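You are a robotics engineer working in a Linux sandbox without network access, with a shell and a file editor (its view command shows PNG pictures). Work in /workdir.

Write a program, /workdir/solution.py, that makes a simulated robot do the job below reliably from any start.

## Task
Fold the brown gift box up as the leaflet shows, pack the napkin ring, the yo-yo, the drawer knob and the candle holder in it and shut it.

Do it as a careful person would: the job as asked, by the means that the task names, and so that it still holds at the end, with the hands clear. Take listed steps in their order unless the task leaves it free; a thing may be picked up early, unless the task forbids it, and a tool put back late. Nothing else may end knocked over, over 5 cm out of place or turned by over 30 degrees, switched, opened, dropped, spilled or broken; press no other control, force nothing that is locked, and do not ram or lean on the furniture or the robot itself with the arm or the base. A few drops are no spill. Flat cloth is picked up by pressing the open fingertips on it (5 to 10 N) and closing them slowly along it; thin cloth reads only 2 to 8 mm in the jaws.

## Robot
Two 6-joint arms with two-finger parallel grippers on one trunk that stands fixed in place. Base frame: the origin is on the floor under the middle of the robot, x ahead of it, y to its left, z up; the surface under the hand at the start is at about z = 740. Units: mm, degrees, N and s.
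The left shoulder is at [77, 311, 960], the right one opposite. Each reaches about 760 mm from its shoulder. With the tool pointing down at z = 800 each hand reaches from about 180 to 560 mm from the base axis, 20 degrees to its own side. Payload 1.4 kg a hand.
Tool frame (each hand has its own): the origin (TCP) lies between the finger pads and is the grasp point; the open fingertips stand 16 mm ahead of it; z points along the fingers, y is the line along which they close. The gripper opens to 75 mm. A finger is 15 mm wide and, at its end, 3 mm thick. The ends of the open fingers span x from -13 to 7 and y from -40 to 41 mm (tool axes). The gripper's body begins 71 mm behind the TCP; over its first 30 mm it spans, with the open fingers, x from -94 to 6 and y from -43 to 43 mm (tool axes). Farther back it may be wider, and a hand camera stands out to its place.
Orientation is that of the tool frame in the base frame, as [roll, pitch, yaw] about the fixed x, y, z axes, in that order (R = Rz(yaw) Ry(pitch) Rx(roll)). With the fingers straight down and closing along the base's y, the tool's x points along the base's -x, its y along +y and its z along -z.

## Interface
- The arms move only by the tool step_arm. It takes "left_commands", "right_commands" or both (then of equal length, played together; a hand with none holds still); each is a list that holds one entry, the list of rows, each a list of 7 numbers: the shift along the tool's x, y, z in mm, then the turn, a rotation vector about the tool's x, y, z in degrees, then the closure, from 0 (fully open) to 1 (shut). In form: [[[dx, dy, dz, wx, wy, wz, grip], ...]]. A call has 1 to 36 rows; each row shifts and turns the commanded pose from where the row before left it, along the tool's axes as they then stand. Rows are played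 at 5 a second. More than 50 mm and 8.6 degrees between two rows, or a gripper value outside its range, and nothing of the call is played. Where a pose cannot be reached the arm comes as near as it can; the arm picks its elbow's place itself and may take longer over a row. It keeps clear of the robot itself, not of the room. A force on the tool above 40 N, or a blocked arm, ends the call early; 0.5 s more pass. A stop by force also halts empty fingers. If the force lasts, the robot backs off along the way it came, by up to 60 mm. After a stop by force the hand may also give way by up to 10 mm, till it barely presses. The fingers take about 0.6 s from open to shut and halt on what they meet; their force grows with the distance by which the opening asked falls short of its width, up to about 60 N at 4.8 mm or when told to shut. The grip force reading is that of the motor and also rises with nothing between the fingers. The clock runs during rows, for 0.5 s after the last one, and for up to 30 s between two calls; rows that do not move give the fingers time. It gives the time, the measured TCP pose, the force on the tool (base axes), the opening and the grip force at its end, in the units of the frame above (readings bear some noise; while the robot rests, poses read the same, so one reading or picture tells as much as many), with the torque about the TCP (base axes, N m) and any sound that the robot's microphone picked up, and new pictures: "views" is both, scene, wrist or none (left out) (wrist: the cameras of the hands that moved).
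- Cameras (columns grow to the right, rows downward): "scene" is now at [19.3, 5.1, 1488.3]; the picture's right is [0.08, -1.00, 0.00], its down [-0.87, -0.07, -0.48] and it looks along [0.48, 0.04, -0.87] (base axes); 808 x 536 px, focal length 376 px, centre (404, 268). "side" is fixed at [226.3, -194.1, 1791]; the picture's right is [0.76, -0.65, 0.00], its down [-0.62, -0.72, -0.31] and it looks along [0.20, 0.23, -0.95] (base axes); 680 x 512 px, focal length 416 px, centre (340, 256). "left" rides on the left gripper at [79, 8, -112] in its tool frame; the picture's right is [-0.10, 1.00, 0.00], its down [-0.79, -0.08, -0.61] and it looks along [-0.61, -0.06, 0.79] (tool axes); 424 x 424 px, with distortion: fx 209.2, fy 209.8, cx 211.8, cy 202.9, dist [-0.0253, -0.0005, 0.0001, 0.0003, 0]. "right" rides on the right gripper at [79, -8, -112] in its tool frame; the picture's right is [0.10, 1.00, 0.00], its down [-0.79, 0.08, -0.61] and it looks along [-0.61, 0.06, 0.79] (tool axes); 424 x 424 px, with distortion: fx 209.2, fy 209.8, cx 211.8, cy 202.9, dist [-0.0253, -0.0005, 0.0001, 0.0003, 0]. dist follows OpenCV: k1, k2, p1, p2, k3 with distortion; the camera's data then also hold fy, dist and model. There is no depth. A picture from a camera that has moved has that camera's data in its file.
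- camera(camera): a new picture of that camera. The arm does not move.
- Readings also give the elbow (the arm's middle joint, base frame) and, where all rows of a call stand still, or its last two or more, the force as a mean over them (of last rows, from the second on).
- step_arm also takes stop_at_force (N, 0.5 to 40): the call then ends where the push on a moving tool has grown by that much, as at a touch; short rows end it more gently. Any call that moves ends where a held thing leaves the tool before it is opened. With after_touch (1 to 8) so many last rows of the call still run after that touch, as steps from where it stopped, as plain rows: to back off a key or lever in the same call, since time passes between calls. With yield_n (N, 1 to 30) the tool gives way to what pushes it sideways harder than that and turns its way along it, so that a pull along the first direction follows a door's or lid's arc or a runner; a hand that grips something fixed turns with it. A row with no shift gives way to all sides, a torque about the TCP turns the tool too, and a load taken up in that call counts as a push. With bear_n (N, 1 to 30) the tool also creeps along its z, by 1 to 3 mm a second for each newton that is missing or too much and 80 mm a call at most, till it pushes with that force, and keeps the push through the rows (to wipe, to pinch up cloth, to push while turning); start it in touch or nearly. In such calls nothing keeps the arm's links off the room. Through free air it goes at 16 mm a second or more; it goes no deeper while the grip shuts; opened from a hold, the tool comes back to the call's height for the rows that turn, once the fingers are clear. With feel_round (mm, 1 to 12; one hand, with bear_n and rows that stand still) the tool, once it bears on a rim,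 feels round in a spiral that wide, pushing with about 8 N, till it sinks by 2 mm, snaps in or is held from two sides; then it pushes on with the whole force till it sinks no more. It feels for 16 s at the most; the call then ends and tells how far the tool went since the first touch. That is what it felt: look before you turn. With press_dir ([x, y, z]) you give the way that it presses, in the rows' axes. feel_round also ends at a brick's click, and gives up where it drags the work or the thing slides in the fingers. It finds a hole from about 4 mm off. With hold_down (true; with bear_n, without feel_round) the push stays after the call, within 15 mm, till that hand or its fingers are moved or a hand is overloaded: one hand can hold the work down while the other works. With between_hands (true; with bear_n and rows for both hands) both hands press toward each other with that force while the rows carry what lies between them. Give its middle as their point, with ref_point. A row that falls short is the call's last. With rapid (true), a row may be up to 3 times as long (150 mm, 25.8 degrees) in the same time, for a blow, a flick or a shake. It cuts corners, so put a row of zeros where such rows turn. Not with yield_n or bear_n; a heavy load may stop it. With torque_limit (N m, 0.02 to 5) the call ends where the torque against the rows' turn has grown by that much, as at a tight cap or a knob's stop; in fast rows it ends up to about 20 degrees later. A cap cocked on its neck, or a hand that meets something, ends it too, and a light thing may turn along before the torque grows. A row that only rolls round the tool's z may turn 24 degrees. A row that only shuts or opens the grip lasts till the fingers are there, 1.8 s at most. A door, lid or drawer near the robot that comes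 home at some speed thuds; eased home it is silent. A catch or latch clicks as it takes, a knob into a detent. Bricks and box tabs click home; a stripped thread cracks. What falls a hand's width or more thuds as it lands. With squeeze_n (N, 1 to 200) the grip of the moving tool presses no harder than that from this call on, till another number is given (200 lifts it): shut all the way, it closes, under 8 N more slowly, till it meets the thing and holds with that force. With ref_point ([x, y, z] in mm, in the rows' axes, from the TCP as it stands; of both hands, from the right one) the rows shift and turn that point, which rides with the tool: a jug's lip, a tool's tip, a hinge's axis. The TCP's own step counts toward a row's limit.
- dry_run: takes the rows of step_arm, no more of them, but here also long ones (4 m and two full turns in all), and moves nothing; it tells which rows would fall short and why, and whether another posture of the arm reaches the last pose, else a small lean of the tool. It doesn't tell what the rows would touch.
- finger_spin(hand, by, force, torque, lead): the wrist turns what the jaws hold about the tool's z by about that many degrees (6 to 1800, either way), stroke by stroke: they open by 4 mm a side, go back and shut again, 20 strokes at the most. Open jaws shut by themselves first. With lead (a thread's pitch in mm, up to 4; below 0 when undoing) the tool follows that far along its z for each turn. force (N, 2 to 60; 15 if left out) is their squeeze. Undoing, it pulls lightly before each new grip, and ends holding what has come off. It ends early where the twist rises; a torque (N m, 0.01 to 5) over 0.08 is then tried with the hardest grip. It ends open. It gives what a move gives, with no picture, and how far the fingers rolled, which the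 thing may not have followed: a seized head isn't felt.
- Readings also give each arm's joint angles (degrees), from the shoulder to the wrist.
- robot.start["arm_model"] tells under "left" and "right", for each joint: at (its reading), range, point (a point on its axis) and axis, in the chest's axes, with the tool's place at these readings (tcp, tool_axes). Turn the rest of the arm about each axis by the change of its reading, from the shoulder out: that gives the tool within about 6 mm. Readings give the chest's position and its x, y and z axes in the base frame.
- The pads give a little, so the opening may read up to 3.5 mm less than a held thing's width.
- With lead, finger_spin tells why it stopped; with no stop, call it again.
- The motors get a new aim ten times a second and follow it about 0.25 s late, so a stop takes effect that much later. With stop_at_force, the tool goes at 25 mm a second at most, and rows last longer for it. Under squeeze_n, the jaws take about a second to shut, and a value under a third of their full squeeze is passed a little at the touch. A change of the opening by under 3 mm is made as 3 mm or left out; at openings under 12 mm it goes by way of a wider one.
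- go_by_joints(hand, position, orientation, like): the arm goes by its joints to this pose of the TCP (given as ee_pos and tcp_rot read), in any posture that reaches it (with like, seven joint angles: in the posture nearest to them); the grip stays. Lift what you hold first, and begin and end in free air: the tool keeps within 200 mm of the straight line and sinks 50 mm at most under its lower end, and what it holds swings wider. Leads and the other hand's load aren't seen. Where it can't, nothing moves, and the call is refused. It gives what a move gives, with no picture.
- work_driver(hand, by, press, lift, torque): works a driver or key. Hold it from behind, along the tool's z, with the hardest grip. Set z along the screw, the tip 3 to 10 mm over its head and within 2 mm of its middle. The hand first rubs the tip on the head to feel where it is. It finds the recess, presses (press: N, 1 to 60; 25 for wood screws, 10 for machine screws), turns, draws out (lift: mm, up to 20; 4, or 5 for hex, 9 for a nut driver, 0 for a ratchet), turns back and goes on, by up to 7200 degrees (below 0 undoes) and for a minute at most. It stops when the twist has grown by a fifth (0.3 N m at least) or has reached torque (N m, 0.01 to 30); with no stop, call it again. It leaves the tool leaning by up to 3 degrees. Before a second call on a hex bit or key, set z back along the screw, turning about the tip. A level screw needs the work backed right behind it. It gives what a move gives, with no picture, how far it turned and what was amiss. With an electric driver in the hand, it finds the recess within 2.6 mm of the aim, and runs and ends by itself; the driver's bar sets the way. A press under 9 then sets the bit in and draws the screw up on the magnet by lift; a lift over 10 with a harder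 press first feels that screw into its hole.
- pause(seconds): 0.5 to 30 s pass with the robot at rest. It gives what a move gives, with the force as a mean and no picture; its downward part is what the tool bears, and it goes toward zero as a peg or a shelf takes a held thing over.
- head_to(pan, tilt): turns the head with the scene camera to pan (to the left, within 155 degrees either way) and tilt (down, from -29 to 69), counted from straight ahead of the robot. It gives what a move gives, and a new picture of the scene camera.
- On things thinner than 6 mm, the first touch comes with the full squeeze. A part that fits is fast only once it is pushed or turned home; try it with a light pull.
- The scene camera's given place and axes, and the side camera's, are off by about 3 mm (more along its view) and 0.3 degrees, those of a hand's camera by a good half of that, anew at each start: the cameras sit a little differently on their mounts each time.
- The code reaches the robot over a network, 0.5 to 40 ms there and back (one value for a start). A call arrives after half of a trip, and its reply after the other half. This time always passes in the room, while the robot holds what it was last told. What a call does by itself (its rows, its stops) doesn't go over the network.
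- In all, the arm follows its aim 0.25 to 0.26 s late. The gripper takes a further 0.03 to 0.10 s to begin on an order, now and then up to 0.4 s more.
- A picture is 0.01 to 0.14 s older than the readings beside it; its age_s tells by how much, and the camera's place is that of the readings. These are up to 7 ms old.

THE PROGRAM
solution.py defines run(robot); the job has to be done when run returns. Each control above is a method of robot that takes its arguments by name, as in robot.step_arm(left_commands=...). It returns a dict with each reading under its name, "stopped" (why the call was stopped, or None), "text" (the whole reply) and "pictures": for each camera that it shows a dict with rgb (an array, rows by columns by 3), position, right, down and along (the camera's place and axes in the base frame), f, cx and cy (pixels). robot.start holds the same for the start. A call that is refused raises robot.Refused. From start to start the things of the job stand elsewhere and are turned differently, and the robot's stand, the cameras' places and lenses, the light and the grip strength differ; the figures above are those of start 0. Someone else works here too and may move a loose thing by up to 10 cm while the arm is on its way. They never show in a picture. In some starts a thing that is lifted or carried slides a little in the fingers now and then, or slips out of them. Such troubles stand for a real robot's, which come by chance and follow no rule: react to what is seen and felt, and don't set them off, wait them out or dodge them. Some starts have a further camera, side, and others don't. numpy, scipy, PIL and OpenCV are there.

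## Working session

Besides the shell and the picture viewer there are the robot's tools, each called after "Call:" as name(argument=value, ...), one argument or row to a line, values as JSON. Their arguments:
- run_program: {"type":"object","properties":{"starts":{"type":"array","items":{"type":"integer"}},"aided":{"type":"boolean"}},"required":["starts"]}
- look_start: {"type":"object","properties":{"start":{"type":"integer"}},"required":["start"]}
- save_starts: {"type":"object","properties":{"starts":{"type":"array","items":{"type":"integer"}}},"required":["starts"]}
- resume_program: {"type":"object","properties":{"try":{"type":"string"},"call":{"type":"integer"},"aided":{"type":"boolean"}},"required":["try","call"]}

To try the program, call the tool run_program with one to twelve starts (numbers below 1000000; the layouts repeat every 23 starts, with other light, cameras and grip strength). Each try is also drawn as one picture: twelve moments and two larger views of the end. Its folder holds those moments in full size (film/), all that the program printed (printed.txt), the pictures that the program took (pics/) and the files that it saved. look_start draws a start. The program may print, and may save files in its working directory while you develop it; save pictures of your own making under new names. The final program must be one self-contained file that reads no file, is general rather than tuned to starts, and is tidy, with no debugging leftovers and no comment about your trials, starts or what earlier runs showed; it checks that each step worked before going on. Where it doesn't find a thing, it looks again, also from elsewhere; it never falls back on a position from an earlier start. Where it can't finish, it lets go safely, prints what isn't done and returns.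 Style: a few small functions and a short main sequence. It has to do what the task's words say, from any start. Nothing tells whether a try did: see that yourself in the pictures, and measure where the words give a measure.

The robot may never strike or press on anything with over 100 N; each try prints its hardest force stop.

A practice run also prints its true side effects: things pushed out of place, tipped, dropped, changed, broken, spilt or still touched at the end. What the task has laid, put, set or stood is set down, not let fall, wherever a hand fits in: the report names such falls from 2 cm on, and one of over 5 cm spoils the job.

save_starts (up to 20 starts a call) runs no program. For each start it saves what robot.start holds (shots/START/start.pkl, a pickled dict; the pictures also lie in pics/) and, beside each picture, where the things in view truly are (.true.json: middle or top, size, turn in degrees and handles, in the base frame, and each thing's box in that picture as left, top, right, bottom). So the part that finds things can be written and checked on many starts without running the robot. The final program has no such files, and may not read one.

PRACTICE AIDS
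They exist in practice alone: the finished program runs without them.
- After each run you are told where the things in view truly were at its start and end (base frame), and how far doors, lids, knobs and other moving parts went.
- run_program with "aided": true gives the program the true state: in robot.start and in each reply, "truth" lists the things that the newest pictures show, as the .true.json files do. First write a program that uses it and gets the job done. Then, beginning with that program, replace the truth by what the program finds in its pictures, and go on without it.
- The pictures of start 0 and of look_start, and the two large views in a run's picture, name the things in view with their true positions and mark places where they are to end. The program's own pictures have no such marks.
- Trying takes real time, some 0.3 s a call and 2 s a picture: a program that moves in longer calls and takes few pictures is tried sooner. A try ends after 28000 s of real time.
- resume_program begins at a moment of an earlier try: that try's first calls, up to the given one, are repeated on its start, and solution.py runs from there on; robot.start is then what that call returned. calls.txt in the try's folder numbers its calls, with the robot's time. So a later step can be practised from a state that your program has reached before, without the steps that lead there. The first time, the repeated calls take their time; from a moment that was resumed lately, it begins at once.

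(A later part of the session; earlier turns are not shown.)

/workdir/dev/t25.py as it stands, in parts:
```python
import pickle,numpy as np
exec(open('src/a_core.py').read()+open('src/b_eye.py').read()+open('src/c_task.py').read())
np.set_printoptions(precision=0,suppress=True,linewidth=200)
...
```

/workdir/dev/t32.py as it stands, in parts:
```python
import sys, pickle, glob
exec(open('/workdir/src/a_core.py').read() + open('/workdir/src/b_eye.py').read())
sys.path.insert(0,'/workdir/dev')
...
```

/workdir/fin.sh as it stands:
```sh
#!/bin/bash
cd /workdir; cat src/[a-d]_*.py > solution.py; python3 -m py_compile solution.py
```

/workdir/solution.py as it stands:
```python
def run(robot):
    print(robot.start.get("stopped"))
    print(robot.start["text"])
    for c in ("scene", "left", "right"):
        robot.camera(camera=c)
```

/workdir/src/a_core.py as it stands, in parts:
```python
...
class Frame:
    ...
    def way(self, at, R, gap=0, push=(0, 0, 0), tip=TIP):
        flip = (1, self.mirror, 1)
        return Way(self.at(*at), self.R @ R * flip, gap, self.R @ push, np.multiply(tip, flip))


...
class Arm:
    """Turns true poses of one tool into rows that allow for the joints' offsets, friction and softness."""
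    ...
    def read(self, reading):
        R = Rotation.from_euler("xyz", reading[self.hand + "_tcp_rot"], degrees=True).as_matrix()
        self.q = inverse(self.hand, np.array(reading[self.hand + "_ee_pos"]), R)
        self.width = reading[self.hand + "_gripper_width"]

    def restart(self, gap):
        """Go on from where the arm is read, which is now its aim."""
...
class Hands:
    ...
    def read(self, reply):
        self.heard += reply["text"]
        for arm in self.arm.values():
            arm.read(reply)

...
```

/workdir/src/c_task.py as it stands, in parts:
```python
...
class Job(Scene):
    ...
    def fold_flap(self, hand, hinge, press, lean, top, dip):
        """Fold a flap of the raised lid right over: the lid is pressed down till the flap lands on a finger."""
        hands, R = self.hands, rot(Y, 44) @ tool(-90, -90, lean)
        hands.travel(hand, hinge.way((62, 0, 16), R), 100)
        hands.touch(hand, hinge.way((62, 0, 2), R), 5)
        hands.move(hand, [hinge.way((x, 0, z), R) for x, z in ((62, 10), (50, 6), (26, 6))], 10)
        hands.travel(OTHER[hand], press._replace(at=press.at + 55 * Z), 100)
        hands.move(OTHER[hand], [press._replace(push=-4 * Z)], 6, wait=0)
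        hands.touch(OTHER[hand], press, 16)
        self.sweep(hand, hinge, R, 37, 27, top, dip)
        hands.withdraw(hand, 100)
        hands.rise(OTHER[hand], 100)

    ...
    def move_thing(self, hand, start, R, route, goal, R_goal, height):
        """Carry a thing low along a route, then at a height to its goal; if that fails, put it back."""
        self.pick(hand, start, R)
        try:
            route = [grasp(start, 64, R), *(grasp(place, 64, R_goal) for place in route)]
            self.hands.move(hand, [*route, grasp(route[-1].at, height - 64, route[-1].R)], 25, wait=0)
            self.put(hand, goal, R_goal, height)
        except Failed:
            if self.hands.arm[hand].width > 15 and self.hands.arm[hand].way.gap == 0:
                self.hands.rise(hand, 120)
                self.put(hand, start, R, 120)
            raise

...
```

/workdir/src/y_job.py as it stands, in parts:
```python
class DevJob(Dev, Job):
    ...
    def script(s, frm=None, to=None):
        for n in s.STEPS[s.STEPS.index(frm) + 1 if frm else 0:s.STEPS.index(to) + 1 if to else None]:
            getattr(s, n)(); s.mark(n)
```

Call:
resume_program(
  try="129_start121",
  call=62,
)

```text
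start 121: the program ran to its end; ended at 92 s after 3 calls; force stops 0; side effects: sample yoyo is still touched; picture: runs/133_start121/film.png
truly, at the start (base frame, mm): brown gift box middle [452.0, -10.0, 741.0], turned -70.0 degrees; napkin ring middle [436.0, 200.0, 754.0], turned -112.0 degrees; brown gift box inside top [454.0, -10.0, 743.0], turned -70.0 degrees; yo-yo middle [306.0, 176.0, 754.0], turned -39.0 degrees; drawer knob middle [434.0, -240.0, 753.0], turned 69.0 degrees; candle holder middle [449.0, -375.0, 753.0], turned -159.0 degrees; brown gift box right front ear middle [410.0, -147.0, 741.0], turned to -0.0 degrees (shut 90.0, open 0.0); brown gift box inner wall middle [325.0, -57.0, 741.0], turned to 0.0 degrees (shut 90.0, open 0.0); brown gift box wall top middle [349.0, -48.0, 741.0], turned to -0.0 degrees (shut 90.0, open 0.0); brown gift box front wall middle [373.0, -39.0, 741.0], turned to -0.0 degrees (shut 90.0, open 0.0); brown gift box right side middle [491.0, -118.0, 741.0], turned to 0.0 degrees (shut 90.0, open 0.0); brown gift box left front ear middle [332.0, 67.0, 741.0], turned to -0.0 degrees (shut 90.0, open 0.0); brown gift box left side middle [413.0, 97.0, 741.0], turned to 0.0 degrees (shut 90.0, open 0.0); brown gift box right back ear middle [570.0, -89.0, 741.0], turned to 0.0 degrees (shut 90.0, open 0.0); brown gift box left back ear middle [492.0, 125.0, 741.0], turned to 0.0 degrees (shut 90.0, open 0.0); brown gift box back wall middle [531.0, 18.0, 741.0], turned to -0.0 degrees (shut 90.0, open 0.0)
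truly, at the end (base frame, mm): brown gift box middle [452.0, -10.0, 741.0], turned -70.0 degrees; napkin ring middle [436.0, 200.0, 754.0], turned -112.0 degrees; brown gift box inside top [454.0, -10.0, 743.0], turned -70.0 degrees; yo-yo middle [309.0, 181.0, 754.0], turned -36.0 degrees; drawer knob middle [434.0, -240.0, 753.0], turned 69.0 degrees; candle holder middle [434.0, -445.0, 753.0], turned -159.0 degrees; brown gift box left front ear middle [332.0, 67.0, 741.0], turned to -0.0 degrees (shut 90.0, open 0.0); brown gift box left side middle [413.0, 97.0, 741.0], turned to 0.0 degrees (shut 90.0, open 0.0); brown gift box left back ear middle [492.0, 125.0, 741.0], turned to 0.0 degrees (shut 90.0, open 0.0); brown gift box front wall middle [373.0, -39.0, 741.0], turned to -0.0 degrees (shut 90.0, open 0.0); brown gift box wall top middle [349.0, -48.0, 741.0], turned to -0.0 degrees (shut 90.0, open 0.0); brown gift box inner wall middle [325.0, -57.0, 741.0], turned to 0.0 degrees (shut 90.0, open 0.0); brown gift box left lid wing middle [573.0, 144.0, 741.0], turned to 0.0 degrees (shut 90.0, open 0.0); brown gift box back wall middle [531.0, 18.0, 741.0], turned to -0.0 degrees (shut 90.0, open 0.0); brown gift box lid middle [606.0, 46.0, 741.0], turned to -0.0 degrees (shut 90.0, open 0.0); brown gift box right front ear middle [410.0, -147.0, 741.0], turned to -0.0 degrees (shut 90.0, open 0.0)
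truly, parts that move: brown gift box right front ear turns from 90 (shut) to 0 (open) degrees: -0 at the start, -0 to -0 on the way, -0 at the end; brown gift box inner wall turns from 90 (shut) to 0 (open) degrees: 0 at the start, 0 to 0 on the way, 0 at the end; brown gift box wall top turns from 90 (shut) to 0 (open) degrees: -0 at the start, -0 to -0 on the way, -0 at the end; brown gift box front wall turns from 90 (shut) to 0 (open) degrees: -0 at the start, -0 to -0 on the way, -0 at the end; brown gift box right side turns from 90 (shut) to 0 (open) degrees: 0 at the start, 0 to 0 on the way, 0 at the end; brown gift box left front ear turns from 90 (shut) to 0 (open) degrees: -0 at the start, -0 to -0 on the way, -0 at the end; brown gift box left side turns from 90 (shut) to 0 (open) degrees: 0 at the start, 0 to 0 on the way, 0 at the end; brown gift box right back ear turns from 90 (shut) to 0 (open) degrees: 0 at the start, 0 to 0 on the way, 0 at the end
None
clock: 91.6
left_ee_pos: [303.4, 173.5, 781.8]
left_tcp_rot: [179.8, 0.4, 178.7]
left_wrist_force: [0.3, 0.3, 18.4]
left_mean force: [0.5, 0.69, 17.5]
left_ft_torque: [0.04, 0.04, -0.02]
left_gripper_width: 0.0
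left_finger_force: 45.2
left_joint angles: [24.1, 25.3, 0.0, 122.8, 31.6, 90.4, 22.8]
left_elbow: [180.9, 246.0, 1199.0]
right_ee_pos: [308.0, -418.4, 941.4]
right_tcp_rot: [175.9, -1.2, -178.4]
right_wrist_force: [0.9, -0.7, -0.1]
right_mean force: [0.25, -0.03, -0.05]
right_ft_torque: [0.02, 0.0, -0.01]
right_gripper_width: 45.1
right_finger_force: 0.1
right_joint angles: [-23.6, 12.5, 0.0, 99.9, 70.5, 86.8, -25.2]
right_elbow: [130.9, -331.0, 1217.9]
left joints allow a turn about the tool's z of: [150.0, -90.0]
chest position: [0.0, -0.1, 959.9]
chest axes: [[1.0, 0.0, 0.0002], [0.0, 1.0, 0.0001], [-0.0002, -0.0001, 1.0]]
head pan, tilt: [-3.1, 64.1]
```

```bash
cd /workdir && ./fin.sh; grep -l "STOP" runs/*/log.txt | wc -l; for f in $(ls -d runs/{09,10,11,12}*); do [ -f $f/log.txt ] && grep -H "STOP" $f/log.txt; done | cut -c1-200 | tail -50; ls -d runs/*/log.txt | tail -3; sed -n 120,220p src/z_dev.py; cat src/y_job.py; cat dev/guard.py
```

```text
34
runs/095_start12/log.txt:56 r hover<hover [235.  20.  49.] e [-2.  0. 27.] F [-0.  0.  1.] w74.5 STOP
runs/095_start12/log.txt:57 r let_go<recover [235.  21.  32.] e [-1.  0. -0.] F [1. 0. 2.] w74.5 STOP
runs/095_start12/log.txt:58 r let_go<recover [235.  21.  32.] e [-0.  0. -0.] F [1. 1. 2.] w74.5 STOP
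runs/095_start12/log.txt:58 r let_go<recover [235.  21.  32.] e [-0. -0. -0.] F [-0.  1.  2.] w74.5 STOP
runs/102_start19/log.txt:909 l move_thing<pack [   1. -199.   63.] e [-10. -74. -24.] F [ 0. -1.  0.] w2.3 STOP
runs/110_start18/log.txt:952 l hover<hover [ 14. -20.  55.] e [ 3. -3.  0.] F [-0.  0.  1.] w19.0 STOP
runs/111_start1/log.txt:1057 r move_thing<pack [-148.  -23.   75.] e [  2.  -2. -12.] F [2. 0. 1.] w34.0 STOP
runs/112_start3/log.txt:51 r move_thing<park [216. 210.  73.] e [-0.  2.  9.] F [-0. -6. -0.] w10.8 STOP
runs/112_start4/log.txt:120 l hover<hover [-369.   85.   50.] e [-0. -2. -2.] F [-0. -0.  1.] w29.2 STOP
runs/112_start5/log.txt:85 r move_thing<park [180.  59.  67.] e [-1.  2.  3.] F [ 0. -0. -1.] w12.9 STOP
runs/120_start21/log.txt:512 r hover<hover [99. 22. 12.] e [ 2. -3. -5.] F [1. 0. 0.] w36.0 STOP
runs/120_start5/log.txt:123 l hover<hover [-205.  166.   49.] e [-1. -1. -3.] F [-1. -1.  1.] w27.3 STOP
runs/127_start100/log.txt:988 r hover<hover [168. 140.  60.] e [-18.   6.   8.] F [-1. -0. -1.] w75.0 STOP
runs/127_start100/log.txt:988 r let_go<recover [172. 134.  43.] e [ 16.  -6. -49.] F [-3. -1. -2.] w75.0 STOP
runs/126_start100/log.txt
runs/127_start100/log.txt
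runs/128_start100/log.txt

class DevJob(Dev, Job):
    STEPS = ['lay_out', 'raise_sides', 'turn_ears_in', 'lock_front', 'fold_lid', 'pack_things', 'shut_lid']
    def __init__(s, robot):
        Job.__init__(s, DevHands(robot)); s.hands.job = s; s.T = {}; s.bias = None
    def picture(s, camera):
        p = Job.picture(s, camera); r = s.hands.robot.reply
        s.seen = s.note(r); pickle.dump({**r, 'mount': (p.position, p.axes)}, open(f'snap{s.n:03d}_{camera}.pkl', 'wb')); s.n += 1
        return p
    def look(s, expected=()):
        Job.look(s, expected); T = s.seen; b = T.get('box'); out = [f'#{s.n - 1}', np.r_[s.box.origin[:2], s.box.yaw]]
        if b:
            e = np.r_[s.box.origin[:2] - b['centre'][:2], wrap(s.box.yaw - b['yaw'])]
            if s.bias is None: s.bias = e; out.append('bias')
            else: e = e - s.bias
            out.append('(%.1f %.1f %.1f)' % tuple(e) + (f" TILT {b['tilt']}" if b['tilt'] > 1 else ''))
        for n, a in s.folds.items():
            t = T.get(n, {}).get('now')
            if n in expected or (t is not None and abs(t - a) > 9): out.append(f"{ab(n)}={a:.0f}" + (f"/{t:.0f}" if t is not None else ''))
        for n in LOOKS:
            if n in s.things and n in T and np.linalg.norm(s.things[n][:2] - T[n]['centre'][:2]) > 16: out.append(f"!{ab(n)} {s.things[n][:2]}/{T[n]['centre']}")
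            if n in T and T[n]['tilt'] > 10: out.append(f"{ab(n)} tilt {T[n]['tilt']}")
        out.append('[' + ' '.join(ab(n) for n in s.things) + ']')
        log('  ', *out)
    def attempt(s, action, expected=()):
        f = getattr(action, 'func', action); s.hands.quiet = f.__name__ not in getattr(s, 'loud', ())
        log(f"{s.hands.robot.last['clock']:.0f}s c{s.hands.robot.k}", f.__name__, *[a for a in getattr(action, 'args', ()) if not isinstance(a, Frame)]); LOG.flush()
        s.save(f'c{s.hands.robot.k}')
        def act():
            try: return action()
            except Failed as e: log('   TROUBLE', e); raise
        return Job.attempt(s, act, expected)
    def calibrate(s):
        Job.calibrate(s)
        for h, a in s.hands.arm.items(): log('   calib', h[0], [len(v[2][0]) for v in a.views[-4:]], np.round(a.offset, 1).tolist(), a.shift)
    def newcomer(s, before):
        f = Job.newcomer(s, before); log('   in', f); return f
    def pick(s, hand, place, R):
        if s.hands.virtual: return s.hands.hover(hand, grasp(place, 22, R, 75))
        Job.pick(s, hand, place, R); a = s.hands.arm[hand]
        t = min((np.array(s.T[n]['centre'][:2]) for n in LOOKS if n in s.T), key=lambda c: np.linalg.norm(c - place[:2]), default=None)
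        log('   picked', hand[0], a.way.at[:2], 'true', t, f'tilt {np.degrees(np.arccos(min(1, -R[2, 2]))):.0f} w{a.width:.0f}')
    def script(s, frm=None, to=None):
        for n in s.STEPS[s.STEPS.index(frm) + 1 if frm else 0:s.STEPS.index(to) + 1 if to else None]:
            getattr(s, n)(); s.mark(n)

_run = run
def run(robot):
    try: _run(robot)
    except Failed as e:
        import traceback; log('FAILED', e, [f.name for f in traceback.extract_tb(e.__traceback__)][2:-1])
```

```bash
cd /workdir && cat > dev/peek.py <<'EOF'
def run(robot):
    for k in ("stopped", "right_ee_pos", "right_tcp_rot", "right_wrist_force", "right_joint angles"):
        print(k, robot.start.get(k))
EOF
cp dev/peek.py solution.py; awk '$4=="camera"{printf "%s@%d ", $1, $2} $4=="go_by_joints"{printf "[GO %s] ", $1}' runs/124_start107/calls.txt
```

```text
4@6 6@10 8@12 10@14 12@18 14@22 16@25 18@27 20@29 22@33 24@36 28@42 46@68 50@72 67@98 71@103 88@128 92@132 109@157 128@196 130@200 132@202 134@204 136@208 138@212 140@215 142@217 144@219 146@223 148@226 164@267 180@308 215@362 249@416 269@471 289@528 301@557 312@579 324@609 366@695 377@720 423@789 [GO 431] [GO 434] 435@810 485@883 497@912 528@964 532@969 549@998 553@1003 570@1031 574@1036 590@1066 594@1071 611@1101 660@1197 
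```

Call:
resume_program(
  try="129_start111",
  call=394,
)

```text
start 111: the program ran to its end; ended at 767 s after 0 calls; force stops 0; side effects: none; picture: runs/134_start111/film.png
truly, at the start (base frame, mm): brown gift box middle [347.0, -32.0, 741.0], turned -79.0 degrees; napkin ring middle [329.0, 215.0, 754.0], turned -133.0 degrees; brown gift box inside top [349.0, -31.0, 743.0], turned -79.0 degrees; yo-yo middle [467.0, 254.0, 754.0], turned -50.0 degrees; drawer knob middle [250.0, -196.0, 753.0], turned -14.0 degrees; candle holder middle [285.0, -392.0, 753.0], turned -139.0 degrees; brown gift box left side middle [325.0, 80.0, 741.0], turned to 0.0 degrees (shut 90.0, open 0.0); brown gift box right side middle [369.0, -144.0, 741.0], turned to 0.0 degrees (shut 90.0, open 0.0); brown gift box right front ear middle [284.0, -160.0, 741.0], turned to -0.0 degrees (shut 90.0, open 0.0); brown gift box left back ear middle [408.0, 96.0, 741.0], turned to 0.0 degrees (shut 90.0, open 0.0); brown gift box left front ear middle [240.0, 64.0, 741.0], turned to -0.0 degrees (shut 90.0, open 0.0); brown gift box right back ear middle [451.0, -128.0, 741.0], turned to 0.0 degrees (shut 90.0, open 0.0); brown gift box back wall middle [430.0, -16.0, 741.0], turned to -0.0 degrees (shut 90.0, open 0.0); brown gift box front wall middle [264.0, -48.0, 741.0], turned to -0.0 degrees (shut 90.0, open 0.0); brown gift box left lid wing middle [490.0, 102.0, 741.0], turned to 0.0 degrees (shut 90.0, open 0.0); brown gift box wall top middle [239.0, -53.0, 741.0], turned to -0.0 degrees (shut 90.0, open 0.0)
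truly, at the end (base frame, mm): brown gift box middle [309.0, -64.0, 741.0], turned -86.0 degrees; napkin ring middle [343.0, 283.0, 754.0], turned -133.0 degrees; brown gift box inside top [311.0, -64.0, 743.0], turned -86.0 degrees; yo-yo middle [467.0, 254.0, 754.0], turned -50.0 degrees; drawer knob middle [353.0, -443.0, 753.0], turned -14.0 degrees; candle holder middle [427.0, -444.0, 753.0], turned -139.0 degrees; brown gift box right lid wing middle [477.0, -157.0, 772.0], turned to 1.4 degrees (shut 90.0, open 0.0); brown gift box right back ear middle [372.0, -127.0, 764.0], turned to 88.2 degrees (shut 90.0, open 0.0); brown gift box lid middle [467.0, -54.0, 771.0], turned to -0.1 degrees (shut 90.0, open 0.0); brown gift box lid flap middle [539.0, -49.0, 792.0], turned to 0.2 degrees (shut 90.0, open 0.0); brown gift box right side middle [315.0, -156.0, 764.0], turned to 88.8 degrees (shut 90.0, open 0.0); brown gift box back wall middle [392.0, -59.0, 748.0], turned to 16.7 degrees (shut 90.0, open 0.0); brown gift box right front ear middle [255.0, -132.0, 765.0], turned to 89.6 degrees (shut 90.0, open 0.0); brown gift box left lid wing middle [460.0, 30.0, 787.0], turned to 100.8 degrees (shut 90.0, open 0.0); brown gift box left back ear middle [363.0, 6.0, 764.0], turned to 88.0 degrees (shut 90.0, open 0.0); brown gift box inner wall middle [254.0, -68.0, 765.0], turned to 96.8 degrees (shut 90.0, open 0.0)
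truly, parts that move: brown gift box left side turns from 90 (shut) to 0 (open) degrees: 0 at the start, -0.1 to 141.9 on the way, 88.8 at the end; brown gift box right side turns from 90 (shut) to 0 (open) degrees: 0 at the start, -0.1 to 141.9 on the way, 88.8 at the end; brown gift box right front ear turns from 90 (shut) to 0 (open) degrees: -0 at the start, -15.8 to 159.7 on the way, 89.6 at the end; brown gift box left back ear turns from 90 (shut) to 0 (open) degrees: 0 at the start, -15.7 to 167.7 on the way, 88 at the end; brown gift box left front ear turns from 90 (shut) to 0 (open) degrees: -0 at the start, -15.7 to 162.7 on the way, 89.6 at the end; brown gift box right back ear turns from 90 (shut) to 0 (open) degrees: 0 at the start, -15.8 to 167.1 on the way, 88.2 at the end; brown gift box back wall turns from 90 (shut) to 0 (open) degrees: -0 at the start, -0.3 to 29.5 on the way, 16.7 at the end; brown gift box front wall turns from 90 (shut) to 0 (open) degrees: -0 at the start, -0 to 90.2 on the way, 89.4 at the end
stopped None
right_ee_pos [480.0, -212.9, 757.1]
right_tcp_rot [133.8, 14.9, 168.5]
right_wrist_force [-2.9, -0.2, 5.9]
right_joint angles [-4.6, 47.8, 0.0, 104.4, 6.4, 45.9, 9.2]
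```

```bash
cd /workdir && ./fin.sh; grep -h "fold_flap<fold_" runs/{09[5-9],1[012]}*/log.txt | awk '{print}' | grep -v STOP | cut -c1-130 | tail -60; sed -n 421,436p runs/124_start107/calls.txt; ls dev; cat sm.py | head -40
```

```text
876 r fold_flap<fold_wing [117. 164.   3.] e [ 1. -4. -3.] F [ 1.  3. -1.] w0.0 
885 l fold_flap<fold_wing [-15. 144.   0.] e [ -5. -11.  -3.] F [-3. -1.  4.] w0.0 
876 r fold_flap<fold_wing [117. 164.   2.] e [ 1. -4. -4.] F [ 1.  4. -1.] w0.0 
885 l fold_flap<fold_wing [-15. 144.   0.] e [ -5. -11.  -3.] F [-1. -2.  7.] w0.0 
876 r fold_flap<fold_wing [117. 164.   2.] e [ 1. -4. -4.] F [ 1.  4. -1.] w0.0 
885 l fold_flap<fold_wing [-15. 144.   0.] e [ -5. -11.  -3.] F [-1. -1.  7.] w0.0 
710 l fold_flap<fold_wing [-112.  167.    4.] e [ 1. -1. -2.] F [-1. -3.  2.] w0.0 
718 r fold_flap<fold_wing [ 13. 146.   3.] e [ 3. -9.  0.] F [ 1. -3.  9.] w0.0 
799 r fold_flap<fold_wing [113. 164.   4.] e [-0. -4. -2.] F [ 1.  4. -1.] w0.0 
808 l fold_flap<fold_wing [-15. 148.   5.] e [-5. -7.  2.] F [-3. -1.  8.] w0.0 
801 r fold_flap<fold_wing [113. 163.   2.] e [-0. -5. -4.] F [ 0.  3. -2.] w0.0 
810 l fold_flap<fold_wing [-16. 146.   5.] e [-6. -9.  2.] F [-2. -2. 10.] w0.0 
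830 l fold_flap<fold_wing [-115.  165.    4.] e [-2. -3. -2.] F [-1. -3.  1.] w0.0 
838 r fold_flap<fold_wing [ 10. 148.   7.] e [-0. -7.  4.] F [ 1. -1. 10.] w0.0 
421 786.1 s step_arm
422 789.5 s step_arm
423 789.5 s camera
424 792.5 s step_arm
425 794.5 s step_arm
426 795.6 s step_arm
427 797.5 s step_arm
428 799.4 s step_arm
429 803.1 s step_arm
430 804.3 s step_arm
431 805.0 s go_by_joints
432 806.7 s step_arm
433 809.4 s step_arm
434 810.1 s go_by_joints
435 810.1 s camera
436 813.5 s step_arm
c1.py
c2.py
calfit.pkl
e1.py
e10.py
e11.py
e2.py
e3.py
e4.py
e5.py
e6.py
e7.py
e8.py
e9.py
ends.py
f1.py
f2.py
f3.py
f4.py
f5.py
f6.py
f7.py
fake.py
final_v1.py
final_v2.py
g1.py
g2.py
gfit.py
gfit2.py
guard.py
kin.py
lay.py
leaf.pkl
leaf.py
lib0.py
lib1.py
lib2.py
mont.py
packopt.py
packopt2.py
peek.py
pre.py
prim.py
scan.py
scanlib.py
show.py
t1.py
t10.py
t2.py
t21.py
t22.py
t23.py
t24.py
t25.py
t26.py
t27.py
t28.py
t3.py
t30.py
t31.py
t32.py
t4.py
t5.py
t6.py
t7.py
t8.py
t9.py
top.py
v1.py
v10.py
v11.py
v12.py
v2.py
v3.py
v4.py
v5.py
v6.py
v7.py
v8.py
v9.py
vdata.py
vis0.py
#!/usr/bin/env python3
# compact summary of the logs of a run: one line per attempt
import sys, glob, re
run = sys.argv[1] if len(sys.argv) > 1 else sorted(glob.glob('/workdir/runs/*'))[-1].split('/')[-1][:3]
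for d in sorted(glob.glob(f'/workdir/runs/{run}*')):
    out = []
    for l in open(d + '/log.txt'):
        l = re.sub(r'\s+', ' ', l).strip().replace('[ ', '[').replace('. ', ' ').replace('.]', ']')
        m = re.match(r'(\d+)s c(\d+) (.*)', l)
        if m: out.append(f"| c{m[2]} " + m[3].replace('crease_', 'cr_').replace('fold_', '').replace(' left', ' L').replace(' right', ' R').replace('napkin ', '').replace('drawer ', '').replace(' holder', '')); continue
        if l.startswith('#'):
            e = re.search(r'\((.*?)\)', l); big = e and max(abs(float(x)) * k for x, k in zip(e[1].split(), (1, 1, 2.5))) > 3.5
            rest = re.sub(r'^#\d+ \[.*?\] (\(.*?\)|bias)|\[[A-Z ]*\]$', '', l).strip()
            out.append((l.split()[0] + ' ' if rest or big else '') + (e[0] if big else '') + rest); continue
        if l.startswith(('MARK', 'hover error')) or 'click' in l and 'stopped' not in l: 
            if 'click' in l: out.append('click')
            if l.startswith('hover error') and max(map(abs, map(float, re.findall(r'-?\d+', l)))) > 8: out.append(l)
            continue
        if l.startswith('calib'):
            if min(map(int, re.findall(r'\d+', l)[:4])) < 70: out.append(l[:34])
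            continue
        if l.startswith('picked'): out.append(' '.join(l.split()[-3:]).replace('tilt 0 ', '')); continue
        out.append(l)
    print(d.split('/')[-1], re.sub(' +', ' ', ' '.join(out)), '\n')
```

```bash
cd /workdir && python3 - <<'EOF'
import re
p='src/a_core.py'; s=open(p).read()
old='''        self.width = reading[self.hand + "_gripper_width"]
'''
new='''        self.width = reading[self.hand + "_gripper_width"]
        self.holding = self.width > 15 and reading[self.hand + "_finger_force"] > 5
'''
assert old in s; open(p,'w').write(s.replace(old,new))
p='src/c_task.py'; s=open(p).read()
old='''            if self.hands.arm[hand].width > 15 and self.hands.arm[hand].way.gap == 0:
'''
new='''            if self.hands.arm[hand].holding:
'''
assert old in s; s=s.replace(old,new)
old='''for x, z in ((62, 10), (50, 6), (26, 6))], 10)'''
new='''for x, z in ((62, 12), (50, 10), (26, 9))], 10)'''
assert old in s; s=s.replace(old,new)
old='''if that fails, put it back."""'''
new='''if that fails with the thing still held, put it back."""'''
assert old in s; s=s.replace(old,new)
open(p,'w').write(s)
EOF
cat > dev/f8.py <<'EOF'
def run(robot):
    j = DevJob(robot); j.loud = ('fold_wing', 'fold_lid_flap'); j.script(to='fold_lid')
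EOF
./mk.sh dev/f8.py; diff <(cat src/[a-d]_*.py) dev/final_v2.py
```

```text
160d159
<         self.holding = self.width > 15 and reading[self.hand + "_finger_force"] > 5
1001c1000
<         hands.move(hand, [hinge.way((x, 0, z), R) for x, z in ((62, 12), (50, 10), (26, 9))], 10)
---
>         hands.move(hand, [hinge.way((x, 0, z), R) for x, z in ((62, 10), (50, 6), (26, 6))], 10)
1110c1109
<         """Carry a thing low along a route, then at a height to its goal; if that fails with the thing still held, put it back."""
---
>         """Carry a thing low along a route, then at a height to its goal; if that fails, put it back."""
1117c1116
<             if self.hands.arm[hand].holding:
---
>             if self.hands.arm[hand].width > 15 and self.hands.arm[hand].way.gap == 0:
```

Call:
run_program(
  starts=[107,111,13,5],
  aided=true,
)

```text
start 107: the program ran to its end; ended at 955 s after 505 calls; force stops 0; side effects: none; picture: runs/135_start107/film.png
truly, at the start (base frame, mm): brown gift box middle [348.0, -73.0, 741.0], turned -58.0 degrees; napkin ring middle [460.0, 213.0, 754.0], turned 16.0 degrees; brown gift box inside top [349.0, -72.0, 743.0], turned -58.0 degrees; yo-yo middle [300.0, 140.0, 754.0], turned -84.0 degrees; drawer knob middle [253.0, -382.0, 753.0], turned -121.0 degrees; candle holder middle [321.0, -287.0, 753.0], turned -94.0 degrees; brown gift box right front ear middle [335.0, -215.0, 741.0], turned to -0.0 degrees (shut 90.0, open 0.0); brown gift box left back ear middle [358.0, 68.0, 741.0], turned to 0.0 degrees (shut 90.0, open 0.0); brown gift box left side middle [287.0, 24.0, 741.0], turned to 0.0 degrees (shut 90.0, open 0.0); brown gift box right side middle [408.0, -169.0, 741.0],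 turned to 0.0 degrees (shut 90.0, open 0.0); brown gift box left lid wing middle [434.0, 103.0, 741.0], turned to 0.0 degrees (shut 90.0, open 0.0); brown gift box wall top middle [254.0, -131.0, 741.0], turned to -0.0 degrees (shut 90.0, open 0.0); brown gift box front wall middle [276.0, -117.0, 741.0], turned to -0.0 degrees (shut 90.0, open 0.0); brown gift box inner wall middle [233.0, -144.0, 741.0], turned to -0.0 degrees (shut 90.0, open 0.0); brown gift box back wall middle [419.0, -28.0, 741.0], turned to -0.0 degrees (shut 90.0, open 0.0); brown gift box left front ear middle [214.0, -22.0, 741.0], turned to -0.0 degrees (shut 90.0, open 0.0)
truly, at the end (base frame, mm): brown gift box middle [341.0, -9.0, 741.0], turned -179.0 degrees; napkin ring middle [432.0, 278.0, 754.0], turned 16.0 degrees; brown gift box inside top [342.0, -10.0, 743.0], turned -179.0 degrees; yo-yo middle [351.0, 279.0, 754.0], turned -84.0 degrees; drawer knob middle [350.0, -447.0, 753.0], turned -122.0 degrees; candle holder middle [425.0, -447.0, 753.0], turned -95.0 degrees; brown gift box lid flap middle [345.0, -225.0, 805.0], turned to 63.6 degrees (shut 90.0, open 0.0); brown gift box right lid wing middle [260.0, -167.0, 787.0], turned to 100.4 degrees (shut 90.0, open 0.0); brown gift box lid middle [344.0, -168.0, 771.0], turned to -0.0 degrees (shut 90.0, open 0.0); brown gift box left lid wing middle [427.0, -164.0, 787.0], turned to 103.3 degrees (shut 90.0, open 0.0); box leaflet middle [674.0, 338.0, 873.0], turned -81.0 degrees; brown gift box back wall middle [343.0, -92.0, 748.0], turned to 16.7 degrees (shut 90.0, open 0.0); brown gift box right back ear middle [276.0, -69.0, 764.0], turned to 86.7 degrees (shut 90.0, open 0.0); brown gift box wall top middle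 [340.0, 50.0, 787.0], turned to 88.5 degrees (shut 90.0, open 0.0); brown gift box front wall middle [340.0, 53.0, 764.0], turned to 89.3 degrees (shut 90.0, open 0.0); brown gift box right front ear middle [277.0, 49.0, 764.0], turned to 89.6 degrees (shut 90.0, open 0.0)
truly, parts that move: brown gift box right front ear turns from 90 (shut) to 0 (open) degrees: -0 at the start, -17.7 to 160.1 on the way, 89.6 at the end; brown gift box left back ear turns from 90 (shut) to 0 (open) degrees: 0 at the start, -13.5 to 166.5 on the way, 88 at the end; brown gift box left side turns from 90 (shut) to 0 (open) degrees: 0 at the start, -0.1 to 141 on the way, 89.3 at the end; brown gift box right side turns from 90 (shut) to 0 (open) degrees: 0 at the start, -0.1 to 142.6 on the way, 89.1 at the end; brown gift box left lid wing turns from 90 (shut) to 0 (open) degrees: 0 at the start, 0 to 172 on the way, 103.3 at the end; brown gift box wall top turns from 90 (shut) to 0 (open) degrees: -0 at the start, -0 to 97.6 on the way, 88.5 at the end; brown gift box front wall turns from 90 (shut) to 0 (open) degrees: -0 at the start, -0 to 90.6 on the way, 89.3 at the end; brown gift box inner wall turns from 90 (shut) to 0 (open) degrees: -0 at the start, -0 to 107.4 on the way, 90.6 at the end

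start 111: the program ran to its end; ended at 966 s after 504 calls; force stops 0; side effects: none; picture: runs/135_start111/film.png
truly, at the start (base frame, mm): brown gift box middle [347.0, -32.0, 741.0], turned -79.0 degrees; napkin ring middle [329.0, 215.0, 754.0], turned -133.0 degrees; brown gift box inside top [349.0, -31.0, 743.0], turned -79.0 degrees; yo-yo middle [467.0, 254.0, 754.0], turned -50.0 degrees; drawer knob middle [250.0, -196.0, 753.0], turned -14.0 degrees; candle holder middle [285.0, -392.0, 753.0], turned -139.0 degrees; brown gift box left side middle [325.0, 80.0, 741.0], turned to 0.0 degrees (shut 90.0, open 0.0); brown gift box right side middle [369.0, -144.0, 741.0], turned to 0.0 degrees (shut 90.0, open 0.0); brown gift box right front ear middle [284.0, -160.0, 741.0], turned to -0.0 degrees (shut 90.0, open 0.0); brown gift box left back ear middle [408.0, 96.0, 741.0], turned to 0.0 degrees (shut 90.0, open 0.0); brown gift box left front ear middle [240.0, 64.0, 741.0], turned to -0.0 degrees (shut 90.0, open 0.0); brown gift box right back ear middle [451.0, -128.0, 741.0], turned to 0.0 degrees (shut 90.0, open 0.0); brown gift box back wall middle [430.0, -16.0, 741.0], turned to -0.0 degrees (shut 90.0, open 0.0); brown gift box front wall middle [264.0, -48.0, 741.0], turned to -0.0 degrees (shut 90.0, open 0.0); brown gift box left lid wing middle [490.0, 102.0, 741.0], turned to 0.0 degrees (shut 90.0, open 0.0); brown gift box wall top middle [239.0, -53.0, 741.0], turned to -0.0 degrees (shut 90.0, open 0.0)
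truly, at the end (base frame, mm): brown gift box middle [340.0, -6.0, 741.0], turned -179.0 degrees; napkin ring middle [352.0, 283.0, 754.0], turned -134.0 degrees; brown gift box inside top [340.0, -8.0, 743.0], turned -179.0 degrees; yo-yo middle [467.0, 254.0, 754.0], turned -50.0 degrees; drawer knob middle [351.0, -442.0, 753.0], turned -14.0 degrees; candle holder middle [428.0, -444.0, 753.0], turned -138.0 degrees; brown gift box lid flap middle [344.0, -223.0, 804.0], turned to 60.8 degrees (shut 90.0, open 0.0); brown gift box right lid wing middle [259.0, -165.0, 787.0], turned to 100.5 degrees (shut 90.0, open 0.0); brown gift box lid middle [343.0, -165.0, 770.0], turned to -0.0 degrees (shut 90.0, open 0.0); brown gift box left lid wing middle [427.0, -161.0, 787.0], turned to 100.4 degrees (shut 90.0, open 0.0); box leaflet middle [653.0, 342.0, 873.0], turned -80.0 degrees; brown gift box back wall middle [342.0, -89.0, 748.0], turned to 16.5 degrees (shut 90.0, open 0.0); brown gift box right back ear middle [275.0, -67.0, 764.0], turned to 87.5 degrees (shut 90.0, open 0.0); brown gift box wall top middle [339.0, 53.0, 787.0], turned to 87.8 degrees (shut 90.0, open 0.0); brown gift box front wall middle [339.0, 56.0, 764.0], turned to 89.3 degrees (shut 90.0, open 0.0); brown gift box right front ear middle [275.0, 51.0, 764.0], turned to 89.6 degrees (shut 90.0, open 0.0)
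truly, parts that move: brown gift box left side turns from 90 (shut) to 0 (open) degrees: 0 at the start, -0.1 to 141.7 on the way, 89 at the end; brown gift box right side turns from 90 (shut) to 0 (open) degrees: 0 at the start, -0.1 to 141 on the way, 89 at the end; brown gift box right front ear turns from 90 (shut) to 0 (open) degrees: -0 at the start, -13.7 to 159.6 on the way, 89.6 at the end; brown gift box left back ear turns from 90 (shut) to 0 (open) degrees: 0 at the start, -15 to 167.4 on the way, 88.2 at the end; brown gift box left front ear turns from 90 (shut) to 0 (open) degrees: -0 at the start, -15 to 164.2 on the way, 89.6 at the end; brown gift box right back ear turns from 90 (shut) to 0 (open) degrees: 0 at the start, -13.6 to 166.1 on the way, 87.5 at the end; brown gift box back wall turns from 90 (shut) to 0 (open) degrees: -0 at the start, -0.2 to 29.4 on the way, 16.5 at the end; brown gift box front wall turns from 90 (shut) to 0 (open) degrees: -0 at the start, -0 to 90.5 on the way, 89.3 at the end

start 13: the program ran to its end; ended at 1203 s after 627 calls; force stops 0; side effects: none; picture: runs/135_start13/film.png
truly, at the start (base frame, mm): brown gift box middle [426.0, -241.0, 741.0], turned 86.0 degrees; napkin ring middle [550.0, -31.0, 754.0], turned 88.0 degrees; brown gift box inside top [425.0, -241.0, 743.0], turned 86.0 degrees; yo-yo middle [536.0, 98.0, 754.0], turned 177.0 degrees; drawer knob middle [673.0, -316.0, 753.0], turned 163.0 degrees; candle holder middle [380.0, -446.0, 753.0], turned -84.0 degrees; brown gift box left lid wing middle [253.0, -331.0, 741.0], turned to 0.0 degrees (shut 90.0, open 0.0); brown gift box left back ear middle [334.0, -348.0, 741.0], turned to 0.0 degrees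 (shut 90.0, open 0.0); brown gift box lid middle [264.0, -228.0, 741.0], turned to -0.0 degrees (shut 90.0, open 0.0); brown gift box back wall middle [342.0, -234.0, 741.0], turned to -0.0 degrees (shut 90.0, open 0.0); brown gift box left side middle [418.0, -355.0, 741.0], turned to 0.0 degrees (shut 90.0, open 0.0); brown gift box lid flap middle [189.0, -223.0, 741.0], turned to -0.0 degrees (shut 90.0, open 0.0); brown gift box right lid wing middle [269.0, -125.0, 741.0], turned to 0.0 degrees (shut 90.0, open 0.0); brown gift box left front ear middle [504.0, -361.0, 741.0], turned to -0.0 degrees (shut 90.0, open 0.0); brown gift box right back ear middle [352.0, -121.0, 741.0], turned to 0.0 degrees (shut 90.0, open 0.0); brown gift box front wall middle [510.0, -247.0, 741.0], turned to -0.0 degrees (shut 90.0, open 0.0)
truly, at the end (base frame, mm): brown gift box middle [341.0, -7.0, 741.0], turned -179.0 degrees; napkin ring middle [423.0, 287.0, 754.0], turned 121.0 degrees; brown gift box inside top [341.0, -8.0, 743.0], turned -179.0 degrees; yo-yo middle [341.0, 287.0, 754.0], turned -163.0 degrees; drawer knob middle [512.0, -465.0, 753.0], turned 146.0 degrees; candle holder middle [380.0, -446.0, 753.0], turned -84.0 degrees; brown gift box lid flap middle [344.0, -226.0, 806.0], turned to 48.5 degrees (shut 90.0, open 0.0); brown gift box right lid wing middle [259.0, -164.0, 788.0], turned to 99.6 degrees (shut 90.0, open 0.0); brown gift box lid middle [343.0, -165.0, 772.0], turned to 0.0 degrees (shut 90.0, open 0.0); brown gift box left lid wing middle [426.0, -162.0, 788.0], turned to 103.3 degrees (shut 90.0, open 0.0); brown gift box back wall middle [342.0, -90.0, 748.0], turned to 17.4 degrees (shut 90.0, open 0.0); brown gift box wall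 top middle [340.0, 52.0, 787.0], turned to 88.2 degrees (shut 90.0, open 0.0); brown gift box right back ear middle [275.0, -66.0, 764.0], turned to 88.8 degrees (shut 90.0, open 0.0); brown gift box front wall middle [340.0, 55.0, 764.0], turned to 89.3 degrees (shut 90.0, open 0.0); brown gift box right front ear middle [277.0, 51.0, 764.0], turned to 89.6 degrees (shut 90.0, open 0.0); brown gift box inner wall middle [340.0, 48.0, 765.0], turned to 90.8 degrees (shut 90.0, open 0.0)
truly, parts that move: brown gift box left lid wing turns from 90 (shut) to 0 (open) degrees: 0 at the start, 0 to 172 on the way, 103.3 at the end; brown gift box left back ear turns from 90 (shut) to 0 (open) degrees: 0 at the start, -28 to 162.5 on the way, 84.2 at the end; brown gift box lid turns from 90 (shut) to 0 (open) degrees: -0 at the start, -0.5 to 5.6 on the way, 0 at the end; brown gift box back wall turns from 90 (shut) to 0 (open) degrees: -0 at the start, -0.1 to 29.4 on the way, 17.4 at the end; brown gift box left side turns from 90 (shut) to 0 (open) degrees: 0 at the start, -0.1 to 146.9 on the way, 89.4 at the end; brown gift box lid flap turns from 90 (shut) to 0 (open) degrees: -0 at the start, -0 to 89.9 on the way, 48.5 at the end; brown gift box right lid wing turns from 90 (shut) to 0 (open) degrees: 0 at the start, 0 to 172 on the way, 99.6 at the end; brown gift box left front ear turns from 90 (shut) to 0 (open) degrees: -0 at the start, -28 to 162.7 on the way, 89.6 at the end

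start 5: the program ran to its end; ended at 994 s after 515 calls; force stops 0; side effects: none; picture: runs/135_start5/film.png
truly, at the start (base frame, mm): brown gift box middle [337.0, 38.0, 741.0], turned -73.0 degrees; napkin ring middle [250.0, 224.0, 754.0], turned 79.0 degrees; brown gift box inside top [338.0, 39.0, 743.0], turned -73.0 degrees; yo-yo middle [374.0, 356.0, 754.0], turned -119.0 degrees; drawer knob middle [444.0, -117.0, 753.0], turned -161.0 degrees; candle holder middle [281.0, -197.0, 753.0], turned -131.0 degrees; brown gift box left side middle [303.0, 147.0, 741.0], turned to 0.0 degrees (shut 90.0, open 0.0); brown gift box left back ear middle [383.0, 172.0, 741.0], turned to 0.0 degrees (shut 90.0, open 0.0); brown gift box right front ear middle [288.0, -96.0, 741.0], turned to -0.0 degrees (shut 90.0, open 0.0); brown gift box front wall middle [256.0, 13.0, 741.0], turned to -0.0 degrees (shut 90.0, open 0.0); brown gift box wall top middle [232.0, 5.0, 741.0], turned to -0.0 degrees (shut 90.0, open 0.0); brown gift box inner wall middle [207.0, -2.0, 741.0], turned to 0.0 degrees (shut 90.0, open 0.0); brown gift box right side middle [371.0, -71.0, 741.0], turned to 0.0 degrees (shut 90.0, open 0.0); brown gift box left front ear middle [220.0, 121.0, 741.0], turned to -0.0 degrees (shut 90.0, open 0.0); brown gift box left lid wing middle [465.0, 186.0, 741.0], turned to 0.0 degrees (shut 90.0, open 0.0); brown gift box back wall middle [417.0, 63.0, 741.0], turned to -0.0 degrees (shut 90.0, open 0.0)
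truly, at the end (base frame, mm): brown gift box middle [343.0, -11.0, 741.0], turned -179.0 degrees; napkin ring middle [424.0, 285.0, 754.0], turned 80.0 degrees; brown gift box inside top [343.0, -12.0, 743.0], turned -179.0 degrees; yo-yo middle [374.0, 356.0, 754.0], turned -119.0 degrees; drawer knob middle [421.0, -451.0, 753.0], turned -161.0 degrees; candle holder middle [341.0, -448.0, 753.0], turned -131.0 degrees; brown gift box lid flap middle [346.0, -229.0, 804.0], turned to 58.0 degrees (shut 90.0, open 0.0); brown gift box right lid wing middle [261.0, -169.0, 787.0], turned to 100.5 degrees (shut 90.0, open 0.0); brown gift box lid middle [345.0, -170.0, 770.0], turned to 0.0 degrees (shut 90.0, open 0.0); brown gift box left lid wing middle [429.0, -167.0, 787.0], turned to 100.1 degrees (shut 90.0, open 0.0); brown gift box back wall middle [344.0, -94.0, 748.0], turned to 16.5 degrees (shut 90.0, open 0.0); brown gift box right back ear middle [277.0, -71.0, 764.0], turned to 87.9 degrees (shut 90.0, open 0.0); brown gift box wall top middle [342.0, 48.0, 787.0], turned to 89.0 degrees (shut 90.0, open 0.0); brown gift box front wall middle [342.0, 51.0, 764.0], turned to 89.3 degrees (shut 90.0, open 0.0); brown gift box left back ear middle [410.0, -68.0, 764.0], turned to 89.1 degrees (shut 90.0, open 0.0); brown gift box right front ear middle [279.0, 47.0, 764.0], turned to 89.6 degrees (shut 90.0, open 0.0)
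truly, parts that move: brown gift box left side turns from 90 (shut) to 0 (open) degrees: 0 at the start, -0.1 to 139.1 on the way, 89.1 at the end; brown gift box left back ear turns from 90 (shut) to 0 (open) degrees: 0 at the start, -9.6 to 169 on the way, 89.1 at the end; brown gift box right front ear turns from 90 (shut) to 0 (open) degrees: -0 at the start, -8.3 to 159.9 on the way, 89.6 at the end; brown gift box front wall turns from 90 (shut) to 0 (open) degrees: -0 at the start, -0 to 89.8 on the way, 89.3 at the end; brown gift box wall top turns from 90 (shut) to 0 (open) degrees: -0 at the start, -0.4 to 97.6 on the way, 89 at the end; brown gift box inner wall turns from 90 (shut) to 0 (open) degrees: 0 at the start, -0.2 to 107.9 on the way, 90.1 at the end; brown gift box right side turns from 90 (shut) to 0 (open) degrees: 0 at the start, -0.1 to 138.5 on the way, 89.1 at the end; brown gift box left front ear turns from 90 (shut) to 0 (open) degrees: -0 at the start, -9.6 to 161.9 on the way, 89.6 at the end
Trouble: an arm was stopped
```

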